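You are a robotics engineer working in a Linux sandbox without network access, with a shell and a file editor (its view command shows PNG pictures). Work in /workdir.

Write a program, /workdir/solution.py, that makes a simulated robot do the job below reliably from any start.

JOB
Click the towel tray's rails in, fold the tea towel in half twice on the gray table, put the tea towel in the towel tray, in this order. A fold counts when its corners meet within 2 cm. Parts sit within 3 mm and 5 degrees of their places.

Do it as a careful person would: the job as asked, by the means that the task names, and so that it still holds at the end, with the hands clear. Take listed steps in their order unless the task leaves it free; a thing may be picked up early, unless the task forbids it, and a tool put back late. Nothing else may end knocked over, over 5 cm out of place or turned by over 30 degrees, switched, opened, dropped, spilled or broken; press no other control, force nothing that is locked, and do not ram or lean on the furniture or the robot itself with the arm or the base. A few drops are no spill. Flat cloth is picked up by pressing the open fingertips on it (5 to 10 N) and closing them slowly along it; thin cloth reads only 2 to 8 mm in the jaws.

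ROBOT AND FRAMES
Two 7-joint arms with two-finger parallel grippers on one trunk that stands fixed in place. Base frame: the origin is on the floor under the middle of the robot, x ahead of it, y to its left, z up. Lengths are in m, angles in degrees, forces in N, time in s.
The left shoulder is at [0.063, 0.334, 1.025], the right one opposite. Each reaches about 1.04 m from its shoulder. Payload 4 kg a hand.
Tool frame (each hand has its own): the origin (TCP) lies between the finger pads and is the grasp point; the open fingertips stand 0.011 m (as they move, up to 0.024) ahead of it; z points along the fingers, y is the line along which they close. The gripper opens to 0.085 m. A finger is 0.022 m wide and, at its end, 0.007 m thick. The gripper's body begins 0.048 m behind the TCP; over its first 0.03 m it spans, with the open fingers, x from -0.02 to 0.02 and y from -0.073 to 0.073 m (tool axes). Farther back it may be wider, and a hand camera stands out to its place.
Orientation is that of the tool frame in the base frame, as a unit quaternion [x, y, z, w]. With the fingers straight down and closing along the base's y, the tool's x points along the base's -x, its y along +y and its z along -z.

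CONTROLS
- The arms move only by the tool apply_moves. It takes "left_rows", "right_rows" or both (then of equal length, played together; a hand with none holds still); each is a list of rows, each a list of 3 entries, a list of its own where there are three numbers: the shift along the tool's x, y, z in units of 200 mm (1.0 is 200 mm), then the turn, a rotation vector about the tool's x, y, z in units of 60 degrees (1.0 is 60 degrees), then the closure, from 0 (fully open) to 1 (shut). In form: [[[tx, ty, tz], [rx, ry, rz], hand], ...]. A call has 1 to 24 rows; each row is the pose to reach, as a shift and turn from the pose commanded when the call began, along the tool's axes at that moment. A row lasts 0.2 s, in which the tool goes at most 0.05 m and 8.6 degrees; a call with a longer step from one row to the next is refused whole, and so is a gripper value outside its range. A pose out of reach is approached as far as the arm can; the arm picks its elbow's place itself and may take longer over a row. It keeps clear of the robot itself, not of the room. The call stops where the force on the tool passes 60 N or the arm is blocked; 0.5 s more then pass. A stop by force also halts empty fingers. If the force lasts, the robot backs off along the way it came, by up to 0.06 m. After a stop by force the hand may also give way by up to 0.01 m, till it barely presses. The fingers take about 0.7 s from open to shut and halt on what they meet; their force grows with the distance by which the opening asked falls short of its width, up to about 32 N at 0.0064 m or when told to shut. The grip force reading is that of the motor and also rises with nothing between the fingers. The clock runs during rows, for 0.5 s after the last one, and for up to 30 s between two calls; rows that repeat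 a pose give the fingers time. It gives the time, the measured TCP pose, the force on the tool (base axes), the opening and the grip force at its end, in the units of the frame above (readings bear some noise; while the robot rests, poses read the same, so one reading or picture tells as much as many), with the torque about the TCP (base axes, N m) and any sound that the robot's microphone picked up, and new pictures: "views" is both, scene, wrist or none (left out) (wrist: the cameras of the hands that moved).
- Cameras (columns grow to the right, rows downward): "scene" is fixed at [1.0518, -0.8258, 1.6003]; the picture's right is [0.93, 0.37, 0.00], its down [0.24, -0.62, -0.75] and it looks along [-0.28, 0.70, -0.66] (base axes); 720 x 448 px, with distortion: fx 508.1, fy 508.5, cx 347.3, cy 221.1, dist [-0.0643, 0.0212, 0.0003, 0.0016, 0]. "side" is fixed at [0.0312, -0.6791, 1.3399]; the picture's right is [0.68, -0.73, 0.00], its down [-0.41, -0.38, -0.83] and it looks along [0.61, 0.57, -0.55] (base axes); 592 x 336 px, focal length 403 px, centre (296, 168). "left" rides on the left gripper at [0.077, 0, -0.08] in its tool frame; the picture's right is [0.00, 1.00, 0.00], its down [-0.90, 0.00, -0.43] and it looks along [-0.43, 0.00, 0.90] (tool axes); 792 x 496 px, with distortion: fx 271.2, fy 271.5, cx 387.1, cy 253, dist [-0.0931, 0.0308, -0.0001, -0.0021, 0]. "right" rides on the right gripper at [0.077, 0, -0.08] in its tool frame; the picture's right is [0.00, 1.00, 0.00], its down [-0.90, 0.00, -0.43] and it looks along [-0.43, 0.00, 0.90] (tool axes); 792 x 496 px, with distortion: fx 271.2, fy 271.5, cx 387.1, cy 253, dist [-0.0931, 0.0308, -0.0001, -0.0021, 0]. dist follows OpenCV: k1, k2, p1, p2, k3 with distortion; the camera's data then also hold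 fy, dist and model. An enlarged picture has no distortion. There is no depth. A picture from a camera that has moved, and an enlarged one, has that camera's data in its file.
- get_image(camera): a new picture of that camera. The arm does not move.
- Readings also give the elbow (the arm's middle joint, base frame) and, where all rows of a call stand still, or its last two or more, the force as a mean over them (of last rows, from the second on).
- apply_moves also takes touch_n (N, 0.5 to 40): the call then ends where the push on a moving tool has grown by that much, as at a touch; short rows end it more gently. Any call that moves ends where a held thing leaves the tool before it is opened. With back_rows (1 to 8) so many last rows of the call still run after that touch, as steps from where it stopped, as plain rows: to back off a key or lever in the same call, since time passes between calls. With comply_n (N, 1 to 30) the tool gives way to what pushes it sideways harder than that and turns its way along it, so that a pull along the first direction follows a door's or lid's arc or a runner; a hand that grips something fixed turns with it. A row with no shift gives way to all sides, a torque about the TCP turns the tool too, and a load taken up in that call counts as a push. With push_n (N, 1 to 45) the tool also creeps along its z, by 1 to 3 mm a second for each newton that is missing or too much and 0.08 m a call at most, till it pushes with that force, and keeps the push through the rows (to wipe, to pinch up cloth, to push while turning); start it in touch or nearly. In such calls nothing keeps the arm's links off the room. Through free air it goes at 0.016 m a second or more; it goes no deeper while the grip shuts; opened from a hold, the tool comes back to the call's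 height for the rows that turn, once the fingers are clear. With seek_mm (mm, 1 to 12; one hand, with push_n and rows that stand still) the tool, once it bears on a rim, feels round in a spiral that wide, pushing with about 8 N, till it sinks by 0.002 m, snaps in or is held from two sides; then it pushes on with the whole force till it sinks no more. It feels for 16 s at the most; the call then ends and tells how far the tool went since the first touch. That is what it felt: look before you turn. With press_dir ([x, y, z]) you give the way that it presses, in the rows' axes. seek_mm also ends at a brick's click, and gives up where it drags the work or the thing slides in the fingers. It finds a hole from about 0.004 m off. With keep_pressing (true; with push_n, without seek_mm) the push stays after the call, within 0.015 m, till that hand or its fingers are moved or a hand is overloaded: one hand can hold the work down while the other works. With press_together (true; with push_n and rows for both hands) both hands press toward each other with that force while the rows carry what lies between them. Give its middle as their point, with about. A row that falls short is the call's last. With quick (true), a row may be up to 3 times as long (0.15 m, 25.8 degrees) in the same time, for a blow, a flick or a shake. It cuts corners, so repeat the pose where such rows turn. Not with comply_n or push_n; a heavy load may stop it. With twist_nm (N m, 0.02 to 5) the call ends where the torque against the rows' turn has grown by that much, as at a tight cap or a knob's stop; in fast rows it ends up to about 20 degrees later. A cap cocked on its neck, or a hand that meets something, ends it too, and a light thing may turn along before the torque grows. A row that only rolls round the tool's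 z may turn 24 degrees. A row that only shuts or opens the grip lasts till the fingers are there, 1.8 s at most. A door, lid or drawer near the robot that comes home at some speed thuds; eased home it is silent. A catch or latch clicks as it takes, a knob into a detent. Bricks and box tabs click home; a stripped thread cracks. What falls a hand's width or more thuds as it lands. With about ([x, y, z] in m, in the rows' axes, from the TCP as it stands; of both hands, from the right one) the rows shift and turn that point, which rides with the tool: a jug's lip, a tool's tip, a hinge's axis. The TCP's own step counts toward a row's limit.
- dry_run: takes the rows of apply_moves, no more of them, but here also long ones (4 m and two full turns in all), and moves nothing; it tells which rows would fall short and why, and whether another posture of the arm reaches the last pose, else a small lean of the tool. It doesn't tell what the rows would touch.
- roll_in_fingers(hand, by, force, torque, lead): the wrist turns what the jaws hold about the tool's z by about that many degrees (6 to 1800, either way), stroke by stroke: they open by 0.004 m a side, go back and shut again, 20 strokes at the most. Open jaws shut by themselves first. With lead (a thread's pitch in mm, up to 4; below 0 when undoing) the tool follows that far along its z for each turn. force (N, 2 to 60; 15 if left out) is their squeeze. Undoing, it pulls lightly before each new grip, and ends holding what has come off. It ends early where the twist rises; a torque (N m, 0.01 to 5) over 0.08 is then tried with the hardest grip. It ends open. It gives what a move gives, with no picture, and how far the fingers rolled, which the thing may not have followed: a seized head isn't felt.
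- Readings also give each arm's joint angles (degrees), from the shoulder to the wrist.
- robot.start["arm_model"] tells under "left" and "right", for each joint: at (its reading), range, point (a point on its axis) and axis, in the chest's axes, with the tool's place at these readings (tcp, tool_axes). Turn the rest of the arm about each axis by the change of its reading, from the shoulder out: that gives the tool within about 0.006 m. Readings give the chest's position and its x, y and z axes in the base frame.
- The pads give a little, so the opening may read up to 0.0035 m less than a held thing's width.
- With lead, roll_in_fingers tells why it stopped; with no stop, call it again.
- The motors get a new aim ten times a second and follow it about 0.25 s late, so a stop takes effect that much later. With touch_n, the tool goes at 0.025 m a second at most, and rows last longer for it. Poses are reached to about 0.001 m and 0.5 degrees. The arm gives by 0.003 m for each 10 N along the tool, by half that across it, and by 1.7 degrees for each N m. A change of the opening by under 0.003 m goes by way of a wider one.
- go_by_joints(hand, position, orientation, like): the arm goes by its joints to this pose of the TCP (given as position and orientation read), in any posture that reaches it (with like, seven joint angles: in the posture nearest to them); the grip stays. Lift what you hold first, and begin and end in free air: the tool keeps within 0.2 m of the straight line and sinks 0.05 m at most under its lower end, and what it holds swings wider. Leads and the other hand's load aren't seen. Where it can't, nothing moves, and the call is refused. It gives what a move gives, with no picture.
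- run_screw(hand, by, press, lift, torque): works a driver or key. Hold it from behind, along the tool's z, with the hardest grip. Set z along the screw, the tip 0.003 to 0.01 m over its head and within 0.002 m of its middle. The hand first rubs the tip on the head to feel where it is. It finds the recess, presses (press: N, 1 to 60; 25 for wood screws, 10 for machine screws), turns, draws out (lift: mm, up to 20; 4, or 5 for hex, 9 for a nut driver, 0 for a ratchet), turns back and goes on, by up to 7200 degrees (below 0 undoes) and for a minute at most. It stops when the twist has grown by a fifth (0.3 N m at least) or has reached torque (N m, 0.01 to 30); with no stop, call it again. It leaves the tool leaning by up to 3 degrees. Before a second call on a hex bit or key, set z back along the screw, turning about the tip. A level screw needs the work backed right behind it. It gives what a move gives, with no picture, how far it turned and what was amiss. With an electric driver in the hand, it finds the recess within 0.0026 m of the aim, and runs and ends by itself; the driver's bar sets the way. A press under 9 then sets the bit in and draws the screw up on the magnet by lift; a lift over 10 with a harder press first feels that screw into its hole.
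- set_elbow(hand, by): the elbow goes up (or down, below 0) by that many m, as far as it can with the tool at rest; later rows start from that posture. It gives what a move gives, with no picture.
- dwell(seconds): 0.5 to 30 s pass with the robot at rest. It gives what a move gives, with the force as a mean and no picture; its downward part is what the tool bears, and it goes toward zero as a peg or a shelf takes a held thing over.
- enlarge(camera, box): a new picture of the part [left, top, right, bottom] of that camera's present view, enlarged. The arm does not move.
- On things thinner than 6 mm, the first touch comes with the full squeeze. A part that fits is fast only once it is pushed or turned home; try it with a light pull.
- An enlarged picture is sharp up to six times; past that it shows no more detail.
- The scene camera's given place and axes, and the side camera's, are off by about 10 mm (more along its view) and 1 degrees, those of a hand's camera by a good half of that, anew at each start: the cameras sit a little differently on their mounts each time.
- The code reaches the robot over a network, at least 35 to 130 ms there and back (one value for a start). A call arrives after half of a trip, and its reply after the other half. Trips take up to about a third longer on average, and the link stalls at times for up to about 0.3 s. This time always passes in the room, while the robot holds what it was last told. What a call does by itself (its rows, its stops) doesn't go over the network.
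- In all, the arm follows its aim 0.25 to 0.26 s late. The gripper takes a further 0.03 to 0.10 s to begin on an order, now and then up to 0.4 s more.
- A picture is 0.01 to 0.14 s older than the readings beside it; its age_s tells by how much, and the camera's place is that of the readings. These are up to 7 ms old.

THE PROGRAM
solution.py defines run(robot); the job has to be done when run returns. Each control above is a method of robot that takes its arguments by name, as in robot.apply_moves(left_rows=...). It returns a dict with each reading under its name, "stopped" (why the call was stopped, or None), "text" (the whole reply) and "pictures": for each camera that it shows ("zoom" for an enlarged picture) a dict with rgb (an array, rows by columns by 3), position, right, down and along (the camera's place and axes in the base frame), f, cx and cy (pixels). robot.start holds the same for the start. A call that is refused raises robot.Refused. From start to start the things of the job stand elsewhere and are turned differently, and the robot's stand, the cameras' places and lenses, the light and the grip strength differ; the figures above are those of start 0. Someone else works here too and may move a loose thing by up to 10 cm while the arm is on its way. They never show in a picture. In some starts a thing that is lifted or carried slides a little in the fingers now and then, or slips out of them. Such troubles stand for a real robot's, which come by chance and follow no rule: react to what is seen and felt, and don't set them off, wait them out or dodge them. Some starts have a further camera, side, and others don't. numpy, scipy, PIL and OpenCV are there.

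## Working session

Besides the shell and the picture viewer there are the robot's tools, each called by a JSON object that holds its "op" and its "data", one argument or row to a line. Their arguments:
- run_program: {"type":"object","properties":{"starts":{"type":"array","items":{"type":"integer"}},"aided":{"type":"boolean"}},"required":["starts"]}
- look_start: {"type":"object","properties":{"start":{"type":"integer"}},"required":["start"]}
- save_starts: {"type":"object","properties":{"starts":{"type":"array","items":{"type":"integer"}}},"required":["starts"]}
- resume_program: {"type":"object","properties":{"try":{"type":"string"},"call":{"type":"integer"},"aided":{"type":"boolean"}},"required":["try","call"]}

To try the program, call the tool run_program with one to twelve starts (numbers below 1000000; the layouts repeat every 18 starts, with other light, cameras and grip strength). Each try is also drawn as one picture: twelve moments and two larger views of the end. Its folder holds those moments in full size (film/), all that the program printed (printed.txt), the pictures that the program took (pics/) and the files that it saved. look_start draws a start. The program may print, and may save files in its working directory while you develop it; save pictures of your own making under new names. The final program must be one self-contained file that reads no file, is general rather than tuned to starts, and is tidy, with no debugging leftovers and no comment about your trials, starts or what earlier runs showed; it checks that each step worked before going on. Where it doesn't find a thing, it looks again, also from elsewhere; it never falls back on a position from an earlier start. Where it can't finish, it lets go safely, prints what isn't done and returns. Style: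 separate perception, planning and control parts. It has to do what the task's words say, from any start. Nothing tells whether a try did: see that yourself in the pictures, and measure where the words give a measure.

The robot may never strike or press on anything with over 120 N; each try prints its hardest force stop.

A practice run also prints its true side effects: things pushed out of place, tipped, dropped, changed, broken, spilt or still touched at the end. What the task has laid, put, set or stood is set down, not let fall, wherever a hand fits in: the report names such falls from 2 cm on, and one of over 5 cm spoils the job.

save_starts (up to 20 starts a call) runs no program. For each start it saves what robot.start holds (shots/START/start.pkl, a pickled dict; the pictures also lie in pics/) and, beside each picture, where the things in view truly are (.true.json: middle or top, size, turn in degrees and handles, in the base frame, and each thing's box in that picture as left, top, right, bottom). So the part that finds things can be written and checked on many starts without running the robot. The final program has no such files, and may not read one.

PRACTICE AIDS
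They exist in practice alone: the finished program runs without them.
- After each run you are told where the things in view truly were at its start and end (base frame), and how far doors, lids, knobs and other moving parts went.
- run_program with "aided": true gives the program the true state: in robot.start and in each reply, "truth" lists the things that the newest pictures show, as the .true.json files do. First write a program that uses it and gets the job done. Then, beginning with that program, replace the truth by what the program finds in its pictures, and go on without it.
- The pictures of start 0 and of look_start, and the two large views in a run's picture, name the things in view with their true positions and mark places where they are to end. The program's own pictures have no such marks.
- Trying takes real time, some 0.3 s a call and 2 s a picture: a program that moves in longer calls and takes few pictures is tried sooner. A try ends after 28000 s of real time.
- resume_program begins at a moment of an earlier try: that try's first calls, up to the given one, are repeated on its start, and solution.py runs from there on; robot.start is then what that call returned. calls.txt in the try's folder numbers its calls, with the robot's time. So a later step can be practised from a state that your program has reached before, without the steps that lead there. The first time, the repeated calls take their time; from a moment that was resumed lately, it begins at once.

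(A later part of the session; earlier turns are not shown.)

```bash
cd /workdir; cat src/74_towel.py
```

```text
class TowelHandling:
    """Looks at the towel, takes hold of it, slides it and lays it down."""

    LAYER_GAP = 0.0012
    SHELF_OPENING = 0.05

    def __init__(self, bench):
        self.bench, self.arms = bench, bench.arms

    def look(self, xy, height, hand="left", yaw=0.0, level=0.002):
        """The towel as seen from above. The camera follows it if it is not at this place."""
        bench = self.bench
        for shift in (0.2, -0.4, 0.0):
            bench.travel({hand: overhead_pose(hand, xy, height, yaw), other_hand(hand): parking_pose(other_hand(hand))},
                         opening=FULL_OPENING, rest=3)
            sheet = find_towel(self.arms.look(hand), level)
            if sheet is not None and (norm(sheet.middle - xy) < 0.3 * height or not shift):
                return sheet
            xy = xy + [0, shift] if sheet is None else sheet.middle
        raise Trouble("the towel was not found")

    def far_end(self):
        """Where the strip ends beyond the raised hands. Each camera sees the corner on the other side.

        The x is that of the open side, on the left, since the folded side stands up a little.
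        """
        from_left, from_right = (find_towel(self.arms.look(hand, masked=False), beyond=self.arms.aim[hand].position[0] + 0.09)
                                 for hand in HANDS)
        if from_left is None or from_right is None:
            raise Trouble("the towel's far end was not found")
        return ((from_left.corners[3, 0] + from_right.corners[3, 0]) / 2,
                (from_left.corners[2, 1] + from_right.corners[3, 1]) / 2)

    def check_hold(self, hands, layers=1):
        if min(self.arms.gap(hand) for hand in hands) < 0.5 * layers * self.LAYER_GAP:
            raise Trouble("the fingers have no hold of the towel")

    def propped(self, hand):
        """Whether a fold stands crosswise in the jaws and keeps them from shutting."""
        return self.arms.gap(hand) > 4.1 * self.LAYER_GAP

    def pinch(self, left, right, flat_sheet=None):
        """Gather a pleat that runs through two places, one for each hand. Gives the hanger."""
        arms, line = self.arms, unit(left - right)
        camera_side = -line if norm(left - right) > 0.3 else line
        self.bench.come_down({"left": (left, hand_axes(angle_of(camera_side))),
                              "right": (right, hand_axes(angle_of(-camera_side)))}, PLEAT, 0.006)
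        if flat_sheet and not all(flat_sheet.matches(arms.look(hand)) for hand in HANDS):
            raise Trouble("the towel has moved")
        widths = [*[PLEAT] * 4, *np.linspace(PLEAT, 0, 9), 0]
        arms.press_along({hand: [(arms.aim[hand].backed(tip_length(width) - tip_length(PLEAT)), width) for width in widths]
                          for hand in HANDS}, 6)
        self.check_hold(HANDS, 2)
        ease = 0.0015 * np.append(line, 0)
        return Hanger({"left": arms.pose("left").moved(-ease), "right": arms.pose("right").moved(ease)},
                      above((left + right) / 2, 0.002), angle_of(line))

    def stroke(self, strokes):
        plan = share_strokes(strokes, self.bench.table)
        if plan:
            self.bench.drag(plan, 0.012)

    def lift(self, hanger, stations, step=0.022):
        self.arms.move(hanger.through(stations), step=step, rest=3)
        self.check_hold(hanger.poses)

    def lay(self, hanger, stations):
        self.arms.move(hanger.through(stations), step=0.015)
        self.arms.grip(hanger.poses, 0.028, rows=4)

    def lift_off(self, hands):
        self.arms.withdraw({hand: self.arms.aim[hand].moved([0.015, 0, 0.06]) for hand in hands})

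    def bear_on(self, places, opening):
        self.bench.come_down(places, opening, 0.007)
        self.shove({hand: [self.arms.aim[hand]] * 4 for hand in places})

    def shove(self, paths):
        self.arms.press_along({hand: [(pose, self.arms.opening[hand]) for pose in path] for hand, path in paths.items()}, 7)

    def slide(self, places, opening, *legs):
        """Press the fingertips on the towel at their places, and move it through legs of (pivot, shift, turn)."""
        self.bear_on(places, opening)
        for leg in legs:
            self.shove({hand: sliding(self.arms.aim[hand], *leg) for hand in places})
        self.arms.rise(places)

    def pat(self, xy):
        self.slide({"left": (xy, hand_axes(0, 10))}, 0.0)

    def slide_packet(self, middle, shift, turn):
        self.slide({"left": (middle, hand_axes(-turn / 2))}, 0.08, (middle, shift, turn))

    def _shelve(self, hanger, stations):
        """Paths that lead the lower fingertips of the opened hands through these stations."""
        return {hand: [on_lower_pad(pose, self.SHELF_OPENING) for pose in path]
                for hand, path in hanger.through(stations).items()}

    def _bite(self, poses):
        """Rows that shut the upper fingers onto the lower ones, which stay where they are."""
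        return {hand: [(on_lower_pad(pose, width), width) for width in np.linspace(self.SHELF_OPENING, 0, 8)]
                for hand, pose in poses.items()}

    def take_corners(self, sheet):
        """Take the corners of the strip's overhanging end. Gives the hanger and its station."""
        arms = self.arms
        hanger, stations = jaws_at_corners(sheet.between(0, 1)[1], self.bench.table)
        self.bench.park(*HANDS)
        for hand in HANDS:
            arms.assume(hand, sideways_pose(hand), arms.SIDEWAYS)
        arms.move({hand: [pose] for hand, pose in hanger.at(*stations[0]).items()}, opening=self.SHELF_OPENING)
        arms.move(self._shelve(hanger, stations), step=0.015, rest=2)
        arms.play(self._bite(hanger.at(*stations[-1])))
        self.check_hold(HANDS, 3)
        return hanger, stations[-1]

    def take_at_edge(self, sheet):
        """Slide the packet's fold off the table into the right hand's waiting jaws. Gives the hanger and its station."""
        arms, bench = self.arms, self.bench
        fold = sheet.between(0, 1)
        hanger, stations = jaws_at_edge(fold[1], bench.table)
        bench.park(*HANDS)
        bench.travel(hanger.at(*stations[0]), opening=self.SHELF_OPENING)
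        arms.place("right", *self._shelve(hanger, stations)["right"])
        self.bear_on({"left": (fold + [0.13, 0], hand_axes(-PACKET_TURN / 2))}, 0.08)
        self.shove({"left": edging(arms.aim["left"], fold, stations[-1][0] - 0.046)})
        arms.play(self._bite(hanger.at(*stations[-1])))
        if self.propped("right"):
            self.shove({"left": sliding(arms.aim["left"], fold, 0.009 * heading(PACKET_TURN), 0)})
        arms.rise(["left"])
        bench.park("left")
        self.check_hold(["right"], 4)
        return hanger, stations[-1]

    def let_go(self):
        """Lay what the hands still hold on the table, and take them away."""
        arms, table = self.arms, self.bench.table
        holding = [hand for hand in HANDS if arms.opening[hand] == 0 and arms.gap(hand) > self.LAYER_GAP / 2
                   and arms.aim[hand].position[2] > TABLE_Z + 0.04]
        with suppress(Trouble):
            if holding:
                ahead = max(0, table.front + 0.12 - min(arms.aim[hand].position[0] for hand in holding))
                arms.try_move({hand: [arms.aim[hand].moved([ahead, 0, 0])] for hand in holding}, step=0.02, touch_n=8)
                arms.try_move({hand: [arms.aim[hand].raised(TABLE_Z + 0.04 - arms.aim[hand].position[2])]
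                               for hand in holding}, step=0.02, touch_n=5)
        self.bench.clear_hands()


class TowelFolding:
    """Spreads the towel, folds it to a strip and then to a packet, and lays that in the tray.

    For the first fold the towel is lifted along its middle line, so that its halves hang together.
    A pinch from above gets only the top layer, so after that the towel is taken where it overhangs the table.
    """

    ATTEMPTS = 6
    FLATNESS = (0.008, 0.009, 0.011, 0.013)

    def __init__(self, bench):
        self.bench, self.arms, self.hands = bench, bench.arms, TowelHandling(bench)
        self.step = self._fold_lengthwise

    def run(self):
        for _ in range(self.ATTEMPTS):
            try:
                while self.step:
                    self.step()
                break
            except Trouble as trouble:
                print(f"Towel: {trouble}; looking again.")
                self.hands.let_go()
        else:
            raise Trouble("the towel is not in the tray" if self.step == self._put_in_tray else "it is not folded twice")
        self._check_tray()

    def _ahead(self, distance):
        """The place in the towel's lane that lies this far from the table's front edge."""
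        return np.array([self.bench.table.front + distance, towel_lane(self.bench.tray)])

    def _strip_place(self):
        table = self.bench.table
        return np.array([table.front - OVERHANG + TOWEL[0] / 2, strip_lane(self.bench.tray, table)])

    def _go_back(self, step, reason):
        self.step = step
        return Trouble(reason)

    def _turn_back(self):
        """Undo the quarter turn, so that the open side of the first fold faces the robot again."""
        sheet = self.hands.look(self._ahead(0.21), 0.43)
        leg = (sheet.middle, self._ahead(0.16) - sheet.middle, 90 - sheet.yaw)
        if min(sheet.span(0, 3), sheet.span(1, 2)) > 0.85 * TOWEL[0]:
            self.hands.slide(strip_holds(sheet.middle, sheet.yaw), 0.0, leg)
        else:
            self.hands.slide_packet(*leg)
        self.step = self._unfold

    def _unfold(self):
        self.step = self._fold_lengthwise
        self._shake_out(self.hands.look(self._ahead(0.21), 0.43))

    def _shake_out(self, sheet):
        """Hang the towel from its near corners and let those go over the table's edge. What is turned over drops open."""
        hands = self.hands
        hanger = hands.pinch(*(sheet.inside(corner + [0.03, 0], 0.024) for corner in sheet.corners[:2]))
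        laying = way_back_over_edge(*self._ahead(0))
        hands.lift(hanger, way_up(hanger, laying[0]))
        hands.lay(hanger, laying)
        self.arms.rise(HANDS)

    def _swing_end_off_table(self, sheet, end):
        """Slide the towel round till one end hangs off the table and drops open, and back by more, since it lags."""
        sheet, goal = sheet.facing(-90 * end), self._ahead(0.092) + [0, 0.02]
        far, middle, near = (sheet.between(2, 3) - back * heading(sheet.yaw) for back in (0.04, TOWEL[0] / 2, 0.308))
        self.hands.slide(turning_holds(far, near), 0.0, (middle, goal - middle, -sheet.yaw), (goal, [0.045, 0], -100 * end))

    def _drop_open(self, sheet, end):
        if end:
            self._swing_end_off_table(sheet, end)
        else:
            self._shake_out(sheet)

    def _spread(self):
        """Pull the corners apart. If that does not make the towel flat, let it drop open and pull again."""
        place, tried, sheet = self._ahead(0.035 + TOWEL[1] / 2), [], None
        for tolerance in self.FLATNESS:
            if sheet:
                tried.append(tucked_end(sheet, tried))
                self._drop_open(sheet, tried[-1])
            spreading = Spreading(rectangle(place, TOWEL), tolerance, FAR_EDGE if tried else None)
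            while not spreading.done(sheet := self.hands.look(place + [0.01, 0], 0.43)):
                if spreading.stuck(sheet):
                    break
                self.hands.stroke(spreading.next_strokes(sheet))
            else:
                return sheet
        raise Trouble("the towel would not lie flat")

    def _fold_lengthwise(self):
        hands, sheet = self.hands, self._spread()
        left, right = sheet.between(0, 3), sheet.between(1, 2)
        inset = 0.014 * unit(left - right)
        hanger = hands.pinch(left - inset, right + inset, sheet)
        laying = way_ahead_over_edge(*self._ahead(0))
        hands.lift(hanger, way_up(hanger, laying[0]))
        hands.lay(hanger, laying)
        self.step = self._turn_strip
        hands.lift_off(HANDS)

    def _slide_end_over_edge(self, sheet):
        """Slide the strip so that it points straight ahead and overhangs the table. Tells whether it had to.

        An end that droops or rucks up makes the strip look short, and its place that much less sure.
        """
        near, far = sheet.side(0, 1), sheet.side(2, 3)
        middle, doubt = (near + far) / 2, max(0, TOWEL[0] - norm(far - near)) / 2
        shift = self._strip_place() - middle
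        amiss = abs(sheet.yaw) > 2.5 or abs(shift[0]) > 0.005 + doubt or abs(shift[1]) > 0.02
        if amiss:
            self.hands.slide(strip_holds(middle, sheet.yaw), 0.0, (middle, shift, -sheet.yaw))
        return amiss

    def _turn_strip(self):
        """Check the first fold, draw the strip straight by its ends if need be, and give it a quarter turn."""
        place = self._ahead(0.128)
        for _ in range(3):
            sheet = self.hands.look(place + [0.02, 0], 0.33)
            if lies_flat(sheet, STRIP, 0.018) and norm(sheet.middle - place) < 0.04:
                self.step = self._fold_across
                self._slide_end_over_edge(sheet.facing(90))
                return
            self.hands.stroke([(end + 0.03 * unit(sheet.middle - end), place + [0, side * (TOWEL[0] / 2 - 0.026)])
                               for end, side in ((sheet.between(0, 3), 1), (sheet.between(1, 2), -1))])
        raise self._go_back(self._unfold, "the corners of the first fold do not meet")

    def _strip_at_edge(self):
        for _ in range(4):
            sheet = self.hands.look(self._strip_place() - [0.027, 0], 0.36, yaw=-90)
            if not lies_flat(sheet, STRIP[::-1] - [0, 0.02], 0.045):
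                break
            if not self._slide_end_over_edge(sheet):
                return sheet
        raise self._go_back(self._turn_back, "the strip does not lie straight")

    def _fold_across(self):
        hands, sheet = self.hands, self._strip_at_edge()
        hanger, station = hands.take_corners(sheet)
        lifting = way_up_from_edge(station)
        hands.lift(hanger, lifting, step=0.015)
        laying = way_onto_end(*hands.far_end())
        hands.lay(hanger, lifting[-1:] + laying[:-1])
        self.step = self._put_in_tray
        self.arms.try_move(hanger.through(laying[-2:]), step=0.012)
        self.bench.park(*HANDS)

    def _as_packet(self, xy, tolerance, **how):
        """The towel, if it looks folded twice. Its outline is too large or askew unless its corners meet."""
        sheets = (self.hands.look(xy + [0, shift], 0.33, **how) for shift in (0, 0.03, -0.03))
        return next((sheet for sheet in sheets if lies_flat(sheet, PACKET, tolerance)), None)

    def _packet_at_edge(self):
        """Check the second fold, and slide the packet till that fold lies along the table's front edge."""
        goal = np.array([self.bench.table.front + 0.005 + PACKET[1] / 2, 0.08])
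        for _ in range(4):
            sheet = self._as_packet(goal + [0.06, -0.02], 0.02)
            if sheet is None:
                raise self._go_back(self._turn_back, "the corners of the second fold do not meet")
            if abs(sheet.yaw) < 4 and abs(sheet.middle[0] - goal[0]) < 0.012 and abs(sheet.middle[1] - goal[1]) < 0.03:
                return sheet
            self.hands.slide_packet(sheet.middle, goal - sheet.middle, -sheet.yaw)
        raise Trouble("the towel would not slide to the table's edge")

    def _put_in_tray(self):
        bench, hands = self.bench, self.hands
        sheet = self._packet_at_edge()
        hands.pat(sheet.inside(sheet.corners[3], 0.012))
        hanger, station = hands.take_at_edge(sheet)
        lifting = way_off_edge(station, bench.tray.xy[1])
        hands.lift(hanger, lifting)
        bench.locate_tray_from_left()
        hands.lay(hanger, lifting[-1:] + way_into_tray(bench.tray, bench.table))
        self.step = None
        hands.lift_off(["right"])

    def _check_tray(self):
        tray = self.bench.tray
        sheet = self._as_packet(tray.xy + [0.02, 0], 0.013, hand="right", level=TRAY_FLOOR + 0.004)
        if sheet is None:
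            raise Trouble("its outline is uneven, so its corners may not meet")
        if tray.distance(sheet.outline).max() > -SLOT_INSET:
            raise Trouble("the towel hangs over a rail")
```

```bash
cd /workdir; cat src/20_view.py src/24_towel.py
```

```text
# ---------------------------------------------------------------------------------------------
# Perception
# ---------------------------------------------------------------------------------------------

CLIPPED = 249


def without_cast(rgb, gray):
    """Colours as shares of a gray. A clipped green or red is made up from the other channels, as for wood or gray."""
    red, green, blue = np.moveaxis(rgb / gray, -1, 0)
    green = np.where(rgb[..., 1] < CLIPPED, green, np.maximum(green, blue))
    warmth = np.minimum(3 * (0.96 * green - blue), np.minimum(0.25 * green, 1.05 - green))
    red = np.where(rgb[..., 0] < CLIPPED, red, np.maximum(red, green + np.maximum(warmth, 0)))
    return np.stack([red, green, blue], axis=-1)


class View:
    """A picture with its camera, and the colour classes of its pixels."""

    def __init__(self, picture, finger_gap=None, mount_error=np.zeros(6)):
        self.given_origin = np.array(picture["position"], float)
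        self.given_axes = np.array([picture["right"], picture["down"], picture["along"]], float)
        self.matrix = np.array([[picture["f"], 0, picture["cx"]],
                                [0, picture.get("fy", picture["f"]), picture["cy"]], [0, 0, 1]], float)
        self.distortion = np.array(picture.get("dist", np.zeros(5)), float)
        self.correct(mount_error)
        rgb = np.asarray(picture["rgb"], np.float32)
        self.colour = without_cast(rgb, self._table_gray(rgb))
        smooth = cv2.GaussianBlur(self.colour, (0, 0), 0.8)
        self.hue, self.saturation, self.value = cv2.split(cv2.cvtColor(smooth, cv2.COLOR_RGB2HSV))
        self.clear = np.ones(self.hue.shape, bool) if finger_gap is None else ~self._fingers(finger_gap)

    def correct(self, mount_error):
        """Apply the camera's shift and turn on its mount, both in the camera's own axes."""
        self.origin = self.given_origin + mount_error[:3] @ self.given_axes
        self.axes = Rotation.from_rotvec(mount_error[3:], degrees=True).as_matrix().T @ self.given_axes

    def _table_gray(self, rgb):
        """The table's colour as it would read unclipped. A first guess rests on nothing here being bluer than gray."""
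        coarse = cv2.resize(rgb, (96, 60), interpolation=cv2.INTER_AREA)
        tints = unit(coarse[(coarse.max(axis=2) < CLIPPED - 10) & (coarse.max(axis=2) > 25)])
        tint = np.median(tints[tints[:, 2] >= np.percentile(tints[:, 2], 80)], axis=0)
        pixels, seen = self.project(MAP.level(0.0)[60:260:5, 100:575:5], rgb.shape)
        samples = rgb[pixels[seen][:, 1].astype(int), pixels[seen][:, 0].astype(int)]
        rough = without_cast(samples, tint)
        gray = samples[(rough.min(axis=1) > 0.8 * rough.max(axis=1)) & (samples.max(axis=1) > 85)]
        if np.sum(gray.max(axis=1) < CLIPPED) > 100:
            tint = np.median(unit(gray[gray.max(axis=1) < CLIPPED]), axis=0)
        return tint * np.median(without_cast(gray if len(gray) > 30 else coarse, tint).mean(axis=-1))

    def _fingers(self, gap):
        """The pixels that the hand's own fingers may cover."""
        v, u = np.indices(self.hue.shape)
        x = np.abs(u - self.matrix[0, 2]) / self.matrix[0, 0]
        y = (v - self.matrix[1, 2]) / self.matrix[1, 1]
        return y > np.where(x < 5 * gap - 0.14, 0.55, 0.09 + 0.58 * np.maximum(x - 5 * gap - 0.13, 0))

    @property
    def dark_wood(self):
        hue = wrap(self.hue)
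        return (hue > -10) & (hue < 28.5) & (self.saturation > np.interp(hue, [16, 28], [0.12, 0.18]))

    @property
    def light_wood(self):
        return (self.hue >= 28.5) & (self.hue < 62) & (self.saturation > 0.2)

    @property
    def greenness(self):
        """About 1 on the towel's green, and 0 on gray, white and wood."""
        red, green, blue = cv2.split(cv2.GaussianBlur(self.colour, (0, 0), 0.7))
        return np.clip((green - red) / (green + 0.1) / 0.3, 0, 1) * (green > blue - 0.02)

    def project(self, points, shape=None):
        """Pixels of these points, and which of them lie within the picture."""
        rows, columns = (shape or self.colour.shape)[:2]
        local = (points - self.origin) @ self.axes.T
        depth = np.maximum(local[..., 2], 1e-3)
        x, y = local[..., 0] / depth, local[..., 1] / depth
        r2 = x * x + y * y
        k1, k2, p1, p2, k3 = self.distortion
        gain = 1 + r2 * (k1 + r2 * (k2 + r2 * k3))
        u = self.matrix[0, 0] * (x * gain + 2 * p1 * x * y + p2 * (r2 + 2 * x * x)) + self.matrix[0, 2]
        v = self.matrix[1, 1] * (y * gain + 2 * p2 * x * y + p1 * (r2 + 2 * y * y)) + self.matrix[1, 2]
        seen = (local[..., 2] > 0.01) & (u >= 1) & (u <= columns - 2) & (v >= 1) & (v <= rows - 2)
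        return np.clip(np.stack([u, v], -1), -1e4, 1e4).astype(np.float32), seen

    def slant(self, points):
        """How far these points lie to the side of the camera, for each metre below it."""
        return norm(points[..., :2] - self.origin[:2]) / (self.origin[2] - points[..., 2])

    def sight_lines(self, pixels):
        """Directions through these pixels, in the camera's axes."""
        flat = cv2.undistortPointsIter(np.asarray(pixels, float).reshape(-1, 1, 2), self.matrix,
                                       self.distortion, None, None, (3, 40, 1e-6)).reshape(-1, 2)
        return np.column_stack([flat, np.ones(len(flat))])

    def meet(self, lines, height):
        """Where sight lines cross the level at this height over the table."""
        rays = lines @ self.axes
        reach = (TABLE_Z + height - self.origin[2]) / np.minimum(rays[:, 2], -1e-3)
        return self.origin[:2] + rays[:, :2] * reach[:, None]

    def sample(self, image, points):
        """The image's values at these points, and where they can be trusted."""
        pixels, seen = self.project(points)
        seen &= cv2.remap(self.clear.astype(np.uint8), pixels, None, cv2.INTER_NEAREST) > 0
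        return cv2.remap(image.astype(np.float32), pixels, None, cv2.INTER_LINEAR), seen

    def covered(self, boxes, margin):
        """The pixels that these boxes cover when grown by a margin."""
        mask = np.zeros(self.hue.shape, np.uint8)
        for box in boxes:
            cuts = np.linspace(-1, 1, 9) * (box.half[0] + margin)
            for ends in zip(cuts, cuts[1:]):
                pixels, seen = self.project(np.array([above(box.at(along, side * (box.half[1] + margin)), height)
                                                      for along in ends for side in (-1, 1)
                                                      for height in (box.foot, box.top)]))
                if seen.any():
                    cv2.fillConvexPoly(mask, np.round(cv2.convexHull(pixels)).astype(np.int32), 1)
        return mask > 0

    def outline(self, mask):
        """Sight lines along the border between a wooden thing and the bare table, finer than a pixel."""
        contours, _ = cv2.findContours(mask.astype(np.uint8), cv2.RETR_LIST, cv2.CHAIN_APPROX_NONE)
        contours = [contour[:, 0] for contour in contours if len(contour) > 60]
        if not contours:
            return np.zeros((0, 3))
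        pixels = np.concatenate(contours)[:30000]
        rise_v, rise_u = np.gradient(cv2.GaussianBlur(mask.astype(np.float32), (0, 0), 1.5))
        outward = -unit(np.column_stack([rise[pixels[:, 1], pixels[:, 0]] for rise in (rise_u, rise_v)]))
        steps = np.arange(-3.5, 4.6, 0.25)
        probes = (pixels[:, None] + outward[:, None] * steps[:, None]).astype(np.float32)
        warmth = cv2.remap(cv2.GaussianBlur(self.colour[..., 0] - self.colour[..., 2], (0, 0), 0.6),
                           probes, None, cv2.INTER_LINEAR)
        clear = cv2.remap(self.clear.astype(np.uint8), probes, None, cv2.INTER_NEAREST).all(axis=1)
        inside, outside = warmth[:, :4].mean(axis=1), warmth[:, -4:].mean(axis=1)
        good = clear & (np.abs(outside) < 0.06) & (inside - outside > 0.08)
        if not good.any():
            return np.zeros((0, 3))
        share = (warmth[good] - outside[good, None]) / (inside - outside)[good, None]
        offset = steps[0] - 0.125 + 0.25 * np.clip((share - 0.2) / 0.4, 0, 1).sum(axis=1)
        return self.sight_lines(pixels[good] + outward[good] * offset[:, None])

    def misses(self, lines, boxes):
        """By how much each sight line passes by the nearest of these boxes (below zero: through it)."""
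        return np.min([box.distance(self.meet(lines, height)) for box in boxes
                       for height in np.linspace(box.foot, box.top, 2 + int((box.top - box.foot) / 0.004))], axis=0)


def closed(cells, radius):
    """The cells with all gaps narrower than twice the radius filled."""
    return ndimage.distance_transform_edt(ndimage.distance_transform_edt(~cells) < radius / MAP.cell) >= radius / MAP.cell


def green_cells(view, height):
    """The map cells that show the towel's green checks, and all that the view shows."""
    green, seen = view.sample(view.greenness, MAP.level(height))
    return ndimage.binary_opening((green > 0.55) & seen), seen


def towel_cells(view, height, checks, seen):
    """The map cells that the towel covers, its pale stripes included."""
    level = MAP.level(height)
    if not checks.any():
        return checks
    away = ndimage.distance_transform_edt(~checks) * MAP.cell
    plain = seen & ~ndimage.binary_dilation(view.sample(view.light_wood | view.dark_wood, level)[0] > 0.5, iterations=2)
    red, green, blue = cv2.split(view.sample(cv2.GaussianBlur(view.colour, (0, 0), 0.7), level)[0])
    bare = (plain & (away > 1.3 * STRIPE) & (green > 0.5)).astype(float)

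    def excess(values):
        return values - ndimage.gaussian_filter(values * bare, 4) / (ndimage.gaussian_filter(bare, 4) + 1e-6)

    paleness = excess((2 * green - red - blue) / (green + 0.1)) / 0.12 + np.clip(excess(green) - 0.1, 0, 1) / 0.2
    cells = closed(checks | ndimage.binary_opening(plain & (away < 1.25 * STRIPE) & (paleness > 0.55)), STRIPE)
    return ndimage.binary_fill_holes(largest_patch(cells))


def polygon_area(points):
    x, y = np.moveaxis(np.asarray(points), -1, 0)
    return (x * np.roll(y, -1, -1) - y * np.roll(x, -1, -1)).sum(axis=-1) / 2


class Sheet:
    """The towel as seen from above. Its corners run anticlockwise: near left, near right, far right, far left."""

    def __init__(self, cells, checks):
        self.cells, self.checks = cells, checks
        self.area = cells.sum() * MAP.cell ** 2
        self.middle = MAP.xy[cells].mean(axis=0)
        self.depth = ndimage.distance_transform_edt(cells) * MAP.cell
        contours, _ = cv2.findContours(cells.astype(np.uint8), cv2.RETR_EXTERNAL, cv2.CHAIN_APPROX_NONE)
        outline = MAP.corner + MAP.cell * max(contours, key=len)[:, 0, ::-1]
        self.outline = outline if polygon_area(outline) > 0 else outline[::-1]
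        self.corners = np.array([self._sharpened(index) for index in self._widest_four()])
        self.facing(0)

    def facing(self, yaw):
        """Count the corners as seen when looking this way."""
        ahead, left = heading(yaw), heading(yaw + 90)
        self.corners = max((np.roll(self.corners, turn, 0) for turn in range(4)),
                           key=lambda c: (c[0] - c[1] + c[3] - c[2]) @ left + (c[2] - c[1] + c[3] - c[0]) @ ahead)
        return self

    def _widest_four(self):
        """The four points of the outline that span the most area."""
        hull = np.sort(cv2.convexHull((self.outline * 1000).astype(np.float32), returnPoints=False).ravel())
        fours = np.array(list(itertools.combinations(hull[::1 + len(hull) // 50], 4)))
        return fours[np.argmax(polygon_area(self.outline[fours]))]

    def _sharpened(self, index):
        """Where the edges on either side of a blunt corner meet, if they are straight."""
        lines = []
        for side in (-1, 1):
            edge = self.outline.take(index + side * np.arange(6, 30), axis=0, mode="wrap")
            normal = np.linalg.svd(edge - edge.mean(axis=0))[2][1]
            normal *= np.sign(normal @ (edge.mean(axis=0) - self.middle))
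            lines.append([*normal, normal @ edge.mean(axis=0) + MAP.cell / 2])
        meeting = np.linalg.lstsq(np.array(lines)[:, :2], np.array(lines)[:, 2], rcond=None)[0]
        return meeting if norm(meeting - self.outline[index]) < 0.012 else self.outline[index]

    @property
    def yaw(self):
        return angle_of(self.corners[2:].sum(axis=0) - self.corners[:2].sum(axis=0))

    def between(self, first, second):
        return (self.corners[first] + self.corners[second]) / 2

    def span(self, first, second):
        return norm(self.corners[first] - self.corners[second])

    def side(self, first, second):
        """The middle of the outline between two corners, whatever the corners themselves do."""
        away = norm(self.outline - self.between(first, second))
        return np.median(self.outline[away < away.min() + 0.3 * self.span(first, second)], axis=0)

    def raggedness(self):
        """How far the outline strays from the straight sides between the corners."""
        sides = (self.corners * 1000).astype(np.float32)
        return max(abs(cv2.pointPolygonTest(sides, tuple(point * 1000), True)) for point in self.outline) / 1000

    def inside(self, point, depth):
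        """The place nearest to a point that lies at least this far within the outline."""
        places = MAP.xy[self.depth >= min(depth, self.depth.max())]
        return places[np.argmin(norm(places - point))]

    def matches(self, view):
        """Whether a close view shows the checks where they were."""
        checks, seen = green_cells(view, 0.002)
        near = seen & (norm(MAP.xy - view.origin[:2]) < 0.12) & ndimage.maximum_filter(self.cells | checks, 9)
        return near.any() and np.mean((checks == self.checks)[near]) > 0.78


def find_towel(view, height=0.002, beyond=0.0):
    """The towel at this height over the table, or the part of it that lies beyond some x."""
    checks, seen = green_cells(view, height)
    cells = towel_cells(view, height, checks & (MAP.xy[..., 0] > beyond), seen)
    return Sheet(cells, checks) if cells.sum() * MAP.cell ** 2 > 0.008 else None
```

```bash
cd /workdir; cat src/42_plan_towel.py; ls runs/101_start1061/pics | tail -60 | grep png | tr '\n' ' '; cat show raw ok sp
```

```text
def tip_length(opening):
    """How far the fingertips stand ahead of the TCP."""
    return TIP - 0.013 * (opening / FULL_OPENING) ** 2.3


def touching(xy, height, axes, opening=0.0):
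    """The pose that has the lowest edge of the fingertips at this height over a place."""
    edge = -np.clip(8 * axes[2, 0], -1, 1) * FINGER_HALF_WIDTH
    return Pose(above(xy, height) - axes @ [edge, 0, tip_length(opening)], axes)


def on_lower_pad(shut, opening):
    """The pose of an opened hand whose lower fingertip is where it would be in this pose with the fingers shut."""
    return Pose(shut.point([0, np.sign(shut.axes[2, 1]) * opening / 2, TIP - tip_length(opening)]), shut.axes)


def overhead_pose(hand, xy, height, yaw=0.0):
    """A pose whose camera sees the table all round a place, with the fingers out of the way."""
    for shortfall in np.arange(0, 0.4, 0.01):
        pose = camera_over(xy - [shortfall, 0], height, turning([0, -np.degrees(shortfall / height), 0]) @ hand_axes(yaw, 4))
        if within_reach(hand, pose, 0.015):
            break
    return pose


def rectangle(middle, size):
    """Corners of a rectangle with its first side along y, in the order of a sheet's."""
    return middle + np.array([[-1, 1], [-1, -1], [1, -1], [1, 1]]) * size[::-1] / 2


STRIP, PACKET = TOWEL * [1, 0.5], TOWEL[::-1] / 2
PLEAT, OVERHANG, PACKET_TURN = 0.045, 0.025, 15


def towel_lane(tray):
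    """The y at which the towel is worked on: between the arms, and clear of the tray."""
    return max(0.02, tray.xy[1] + TRAY_HALF[1] + 0.055 + TOWEL[0] / 2)


def strip_lane(tray, table):
    """The y at which the strip is folded. The left elbow then needs room from the wall and what is fixed to it."""
    return np.clip(table.wall - 0.56, tray.xy[1] + 0.36, tray.xy[1] + 0.39)


FAR_EDGE = (3, 2)
EDGES = ((0, 1), FAR_EDGE, (1, 2), (0, 3))
DIAGONALS = ((0, 2), (1, 3))


def slack(sheet, goal):
    """By how much each edge and diagonal of the sheet is shorter than that of the goal."""
    return {pair: norm(goal[pair[0]] - goal[pair[1]]) - sheet.span(*pair) for pair in EDGES + DIAGONALS}


def lies_flat(sheet, size, tolerance):
    """Whether the sheet is a smooth rectangle of this size."""
    short = slack(sheet, rectangle(sheet.middle, size))
    return (max(abs(short[pair]) for pair in EDGES) < tolerance and sheet.raggedness() < tolerance + 0.003
            and abs(short[DIAGONALS[0]] - short[DIAGONALS[1]]) < 2.5 * tolerance)


class Spreading:
    """Chooses the pairs of strokes, each (start, end), that smooth the towel out onto a goal."""

    def __init__(self, goal, tolerance, first_pair=None):
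        self.goal, self.tolerance, self.first_pair = goal, tolerance, first_pair
        self.pulled, self.stretched = [], set()

    def done(self, sheet):
        return lies_flat(sheet, TOWEL, self.tolerance) and norm(sheet.corners - self.goal).max() < 0.03

    def stuck(self, sheet):
        """Whether more strokes are of no use. An edge that stays short when pulled has an end turned over."""
        short = slack(sheet, self.goal)
        shortest = max(EDGES, key=short.get)
        limit = self.tolerance if shortest in self.pulled[-1:] else 0.016
        return len(self.pulled) > 7 or (shortest in self.stretched and short[shortest] > limit)

    def next_strokes(self, sheet):
        """Pull the two corners that need it most. Pairs just pulled wait for the others."""
        short, off = slack(sheet, self.goal), norm(sheet.corners - self.goal)
        need = {pair: short[pair] * (1 if pair in EDGES else 0.4) + 0.15 * off[list(pair)].sum() + 0.003 for pair in short}
        for age, pair in enumerate(reversed(self.pulled[-3:])):
            need[pair] *= 0.25 * (age + 1)
        return self._pull(sheet, self.first_pair if self.first_pair and not self.pulled else max(need, key=need.get))

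    def _pull(self, sheet, pair):
        """Draw two corners apart, a little beyond their goals."""
        goal, strokes = self.goal, []
        self.pulled.append(pair)
        if sheet.area > 0.8 * TOWEL.prod():
            self.stretched.add(pair)
        for corner, other in (pair, pair[::-1]):
            start = sheet.inside(sheet.corners[corner], 0.016 if sheet.area > 0.4 * TOWEL.prod() else 0.012)
            inward = unit(unit(goal[corner - 1] - goal[corner]) + unit(goal[corner - 3] - goal[corner]))
            end = goal[corner] + inward * norm(start - sheet.corners[corner]) + 0.004 * unit(goal[corner] - goal[other])
            strokes.append((start, end))
        return strokes


def tucked_end(sheet, tried):
    """The end, left (1) or right (-1), that is less square and so more likely turned over. 0 if neither is to blame."""
    if min(sheet.span(0, 1), sheet.span(3, 2)) > TOWEL[0] - 0.008 or sheet.area < 0.7 * TOWEL.prod() \
            or np.count_nonzero(tried) == 2:
        return 0
    along = MAP.xy[sheet.cells] @ unit(sheet.between(0, 3) - sheet.between(1, 2))

    def fullness(end):
        return np.sum(end * along > np.max(end * along) - 0.05) * MAP.cell ** 2 / (0.05 * TOWEL[1])

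    return min((-1, 1), key=lambda end: fullness(end) + 0.05 * tried.count(end))


def stroke_attitudes(hand, stroke, table):
    """The attitudes, each as (cost, lean, axes), in which this hand can draw its fingertips along a stroke."""
    outward = angle_of(np.mean(stroke, axis=0) - SHOULDER[hand][:2])
    for turn, lean in itertools.product((0, -25, 25), range(4, 53, 6)):
        axes = hand_axes(outward + turn, lean)
        poses = [touching(xy, height, axes) for xy in stroke for height in (0, 0.08)]
        if all(usable(hand, pose, table, spare=0.008) for pose in poses):
            crowding = max(0, max(elbow_at(hand, pose, 30)[1] for pose in poses) + 0.06 - table.wall)
            yield lean + 0.2 * abs(turn) + 1000 * crowding, lean, axes


def share_strokes(strokes, table):
    """Give each hand one of two strokes, as (start, end, axes), so that the arms keep clear of each other."""
    plans = []
    for order in (strokes, strokes[::-1]):
        options = [list(stroke_attitudes(hand, stroke, table)) for hand, stroke in zip(HANDS, order)]
        for (left_cost, left_lean, left), (right_cost, right_lean, right) in itertools.product(*options):
            plans.append((left_cost + right_cost + 2 * max(0, abs(left_lean - right_lean) - 12),
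                          {"left": (*order[0], left), "right": (*order[1], right)}))
    for _, plan in sorted(plans, key=lambda entry: entry[0]):
        if all(clearance({hand: touching(start + share * (end - start), 0, axes)
                          for hand, (start, end, axes) in plan.items()}) > 0.03 for share in (0, 0.5, 1)):
            return plan
    return None


class Hanger:
    """Hands that hold the towel's top edge and move as one body."""

    def __init__(self, poses, middle, yaw):
        self.poses, self.middle, self.yaw = poses, middle, yaw

    def at(self, x, y, height, yaw, pitch):
        """The poses with the held edge here, and the fingers tipped forward by `pitch` or as far as reach demands."""
        for angle in np.arange(pitch, pitch + 60, 2):
            turn = turning(-angle * np.append(heading(yaw), 0)) @ turning((yaw - self.yaw) * UP)
            poses = {hand: Pose(above((x, y), height) + turn @ (pose.position - self.middle), turn @ pose.axes)
                     for hand, pose in self.poses.items()}
            if all(within_reach(hand, pose, 0.012) for hand, pose in poses.items()):
                break
        return poses

    def through(self, stations):
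        """Paths through stations (x, y, height, yaw, pitch), starting from the first."""
        stations = np.array(stations, float)
        steps = [self.at(*(start + share * (end - start))) for start, end in zip(stations, stations[1:])
                 for share in np.linspace(0, 1, 2 + int(norm((end - start)[:3]) / 0.06))[1:]]
        return {hand: [step[hand] for step in steps] for hand in self.poses}


def way_up(hanger, station):
    """Stations that lift the towel straight off the table and take it to a station."""
    x, y, z = hanger.middle
    return [(x, y, z - TABLE_Z, hanger.yaw, 0), (x, y, station[2] + 0.015, hanger.yaw, 0), station]


def way_back_over_edge(edge, y):
    """Stations that lay the hanging towel down toward the robot, till its held edge is off the table.

    Its hem first trails over the table for a while, or it would end up turned under.
    """
    drop = TOWEL[1] - PLEAT
    return [(edge + ahead, y, height, 90, 0) for ahead, height in (
        (drop + 0.095, drop + 0.025), (drop + 0.08, drop - 0.02), (drop - 0.06, drop - 0.035),
        (0.11, 0.17), (0.015, 0.03), (-0.012, 0.012))]


def way_ahead_over_edge(edge, y):
    """Stations that draw two hanging layers onto the table. Its edge wipes their corners flat."""
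    drop = (TOWEL[1] - PLEAT) / 2 + 0.01
    return [(edge + ahead, y, height, 90, 0)
            for ahead, height in ((-0.055, drop + 0.015), (-0.055, drop - 0.06), (0.05, drop - 0.06), (drop + 0.05, 0.008))]


def sliding(pose, pivot, shift, turn):
    """Poses in small steps that turn a hand about a pivot while they shift it."""
    return [pose.swung(pivot, share * turn).moved(share * np.append(shift, 0))
            for share in np.linspace(0, 1, 2 + int(max(norm(shift) / 0.006, abs(turn) / 2.4)))]


def edging(pose, fold, goal_x):
    """Poses that work the packet's fold back to some x in a zigzag. Pushed straight, it would stick on a finger pad."""
    return [pose.swung(fold, share * PACKET_TURN).moved([share * (goal_x - fold[0]), 0.016 * sway, 0])
            for share, sway in zip(np.linspace(0, 1, 24), itertools.cycle((-1, 0, 1, 0)))]


def turning_holds(far, near):
    """How the fingertips bear on two places, so that the arms stay apart as they turn their line straight ahead."""
    yaw = angle_of(far - near)
    leader, side = ("left", 1) if yaw > -45 else ("right", -1)
    return {leader: (far, hand_axes(yaw - 30 * side, 35)), other_hand(leader): (near, hand_axes(yaw - 15 * side, 22))}


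def strip_holds(middle, yaw):
    return turning_holds(middle + 0.145 * heading(yaw), middle - 0.175 * heading(yaw))


def jaws_at_corners(y, table):
    """Both hands as shelves for the corners of the strip's overhanging end, and the stations that lead there.

    They pass in front of the end and come up from below, since it droops.
    """
    x = table.front - 0.015
    hanger = Hanger({hand: Pose(above((x, y + aside), 0), hand_axes(yaw, 60)).backed(TIP)
                     for hand, aside, yaw in (("left", 0.06, -90), ("right", -0.037, 90))}, above((x, y), 0), 90)
    return hanger, [(x + ahead, y, height, 90, 82) for ahead, height in (
        (-0.01, 0.14), (-0.025, 0.06), (-0.03, -0.035), (0, -0.035), (-0.012, -0.004), (0, -0.001))]


def way_up_from_edge(start):
    """Stations that raise the strip's end, and draw half of the strip up with it."""
    x, y = start[:2]
    return [start, *((x + ahead, y, height, 90, pitch) for ahead, height, pitch in (
        (-0.015, 0.04, 55), (-0.035, 0.1, 20), (-0.064, 0.17, 0), (-0.044, 0.235, 0), (0.036, 0.235, 0)))]


def way_onto_end(x, y):
    """Stations that lay the held end of the strip on the other one. The last one brushes it flat."""
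    return [(x + ahead, y, height, 90, 0) for ahead, height in ((-0.098, 0.08), (-0.019, 0.025), (0.027, 0.025))]


def jaws_at_edge(y, table):
    """The right hand as a shelf at the table's front edge, and the stations that lead there.

    It comes in aslant, since straight on its wrist would meet the trunk. The packet is turned a little to face it.
    """
    x, yaw = table.front - 0.014, 90 + PACKET_TURN
    hanger = Hanger({"right": Pose(above((x, y + 0.01), 0), hand_axes(90, 30)).backed(TIP)}, above((x, y), 0), 90)
    return hanger, [(x + ahead, y + 0.012, height, yaw, pitch) for ahead, height, pitch in (
        (0.03, 0.12, 25), (-0.02, 0.06, 60), (-0.01, 0.01, 91), (0.002, -0.003, 91))]


def way_off_edge(start, goal_y):
    """Stations that draw the folded towel off the table's edge and carry it along in front of the table."""
    x, y, _, yaw, _ = start
    return [start, (x - 0.015, y, 0.04, yaw, 65), (x - 0.03, y, 0.14, yaw, 25), (x - 0.035, y, 0.25, yaw, 0),
            (x - 0.035, goal_y, 0.25, 90, 0)]


def way_into_tray(tray, table):
    """Stations that draw the folded towel up over the table's edge and the near rail into the tray."""
    edge = table.front - tray.xy[0]
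    return [(*tray.at(along), height, 90 + tray.yaw, 0) for along, height in (
        (edge - 0.05, 0.25), (edge - 0.05, 0.11), (-0.13, 0.11), (-0.06, 0.07), (0.02, 0.03), (0.08, 0.024))]


295_right.png 298_left.png 304_left.png 311_left.png 317_left.png 324_left.png 335_left.png 341_left.png 348_left.png 352_left.png 353_right.png 364_left.png 373_left.png 378_left.png 386_left.png 398_left.png 400_left.png 402_left.png 406_left.png 408_left.png 410_left.png 413_left.png 415_left.png 417_left.png 420_left.png 422_left.png 424_left.png 428_left.png 430_left.png 432_left.png #!/usr/bin/env python
# sh RUN [cols width] [numbers...] : ortho montage of top views
import sys; sys.path.insert(0,'/workdir/dev')
from lib import *
fs=sorted(glob.glob(f'/workdir/runs/{sys.argv[1]}/p*.pkl'))
if len(sys.argv)>4: fs=[f for f in fs if str(int(f.split('/p')[-1].split('_')[0])) in sys.argv[4:]]
ims=[]
for f in fs:
    v=view(f); ims.append(ortho(v) if v.p['cam'] in HANDS and v.axes[2,2]<-0.9 and v.origin[2]>0.95 and v.p['f']<400 and v.origin[1]>-0.2 else v.p['rgb'][:,:,::-1].copy())
mo.mont(ims,int(sys.argv[2]),int(sys.argv[3]),'/workdir/v/m.png',[f.split('/')[-1][:-4] for f in fs])
#!/usr/bin/env python
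# raw cols width RUN:num,num : raw pictures
import sys; sys.path.insert(0,'/workdir/dev')
from lib import *
ims=[];names=[]
for a in sys.argv[3:]:
    r,ns=a.split(':')
    for n in ns.split(','):
        p=pic(glob.glob(f'/workdir/runs/{r}/p{int(n):03d}_*.pkl')[0]); ims.append(p['rgb'][:,:,::-1].copy()); names.append(f'{r[4:]}:{n}')
mo.mont(ims,int(sys.argv[1]),int(sys.argv[2]),'/workdir/v/m.png',names)
#!/usr/bin/env python
# ok cols width RUN:num ... : ortho view with detected outline
import sys; sys.path.insert(0,'/workdir/dev')
from lib import *
ims=[];names=[]
for a in sys.argv[3:]:
    r,ns=a.split(':')
    for n in ns.split(','):
        v=view(glob.glob(f'/workdir/runs/{r}/p{int(n):03d}_*.pkl')[0]); s=find_towel(v)
        lo,hi=s.outline.min(0)-0.04,s.outline.max(0)+0.04; c=(lo+hi)/2; h=(hi-lo).max()/2; w=max((hi-lo)[1]/2,h*0.55)
        im=ortho(v,c[0]-h,c[0]+h,c[1]-w,c[1]+w).copy(); H,W=im.shape[:2]
        for p in s.outline: cv2.circle(im,(int((c[1]+w-p[1])/2/w*W),int((c[0]+h-p[0])/2/h*H)),1,(255,0,255),-1)
        ims.append(im); names.append(f'{r[4:]}:{n}')
mo.mont(ims,int(sys.argv[1]),int(sys.argv[2]),'/workdir/v/m.png',names)
#!/usr/bin/env python
# sp cols width RUN:i,j,k ... : the i-th spreading looks of runs
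import sys,re; sys.path.insert(0,'/workdir/dev')
from lib import *
ims=[];names=[]
for a in sys.argv[3:]:
    r,n=a.split(':'); L=open(f'/workdir/runs/{r}/log.txt').read().split('\n'); ks=[int(L[i-1].split()[0]) for i,l in enumerate(L) if l.startswith('sheet 0')]
    for i in (range(len(ks)) if n=='' else map(int,n.split(','))):
        v=view(glob.glob(f'/workdir/runs/{r}/p{ks[i]:03d}_*.pkl')[0]); ims.append(ortho(v,0.42,0.95,-0.32,0.38)); names.append(f'{r[4:]}:{i} p{ks[i]}')
mo.mont(ims,int(sys.argv[1]),int(sys.argv[2]),'/workdir/v/m.png',names)
```

```bash
cd /workdir; ls runs/101_start1061/ | grep pkl | tail -22 | tr '\n' ' '; ./raw 3 500 101_start1061:318,327,339,344,345,356
```

```text
p307_left.pkl p308_right.pkl p318_left.pkl p327_left.pkl p331_left.pkl p339_left.pkl p350_left.pkl p352_left.pkl p354_left.pkl p357_left.pkl p359_left.pkl p361_left.pkl p364_left.pkl p366_left.pkl p368_left.pkl p371_left.pkl p373_left.pkl p375_left.pkl p378_left.pkl p380_left.pkl p382_left.pkl state.pkl Traceback (most recent call last):
  File "/workdir/./raw", line 9, in <module>
    p=pic(glob.glob(f'/workdir/runs/{r}/p{int(n):03d}_*.pkl')[0]); ims.append(p['rgb'][:,:,::-1].copy()); names.append(f'{r[4:]}:{n}')
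          ~~~~~~~~~~~~~~~~~~~~~~~~~~~~~~~~~~~~~~~~~~~~~~~~~~~^^^
IndexError: list index out of range
```

```bash
cd /workdir; ./raw 3 600 101_start1061:318,327,331,339,350
```

```text
(no output)
```

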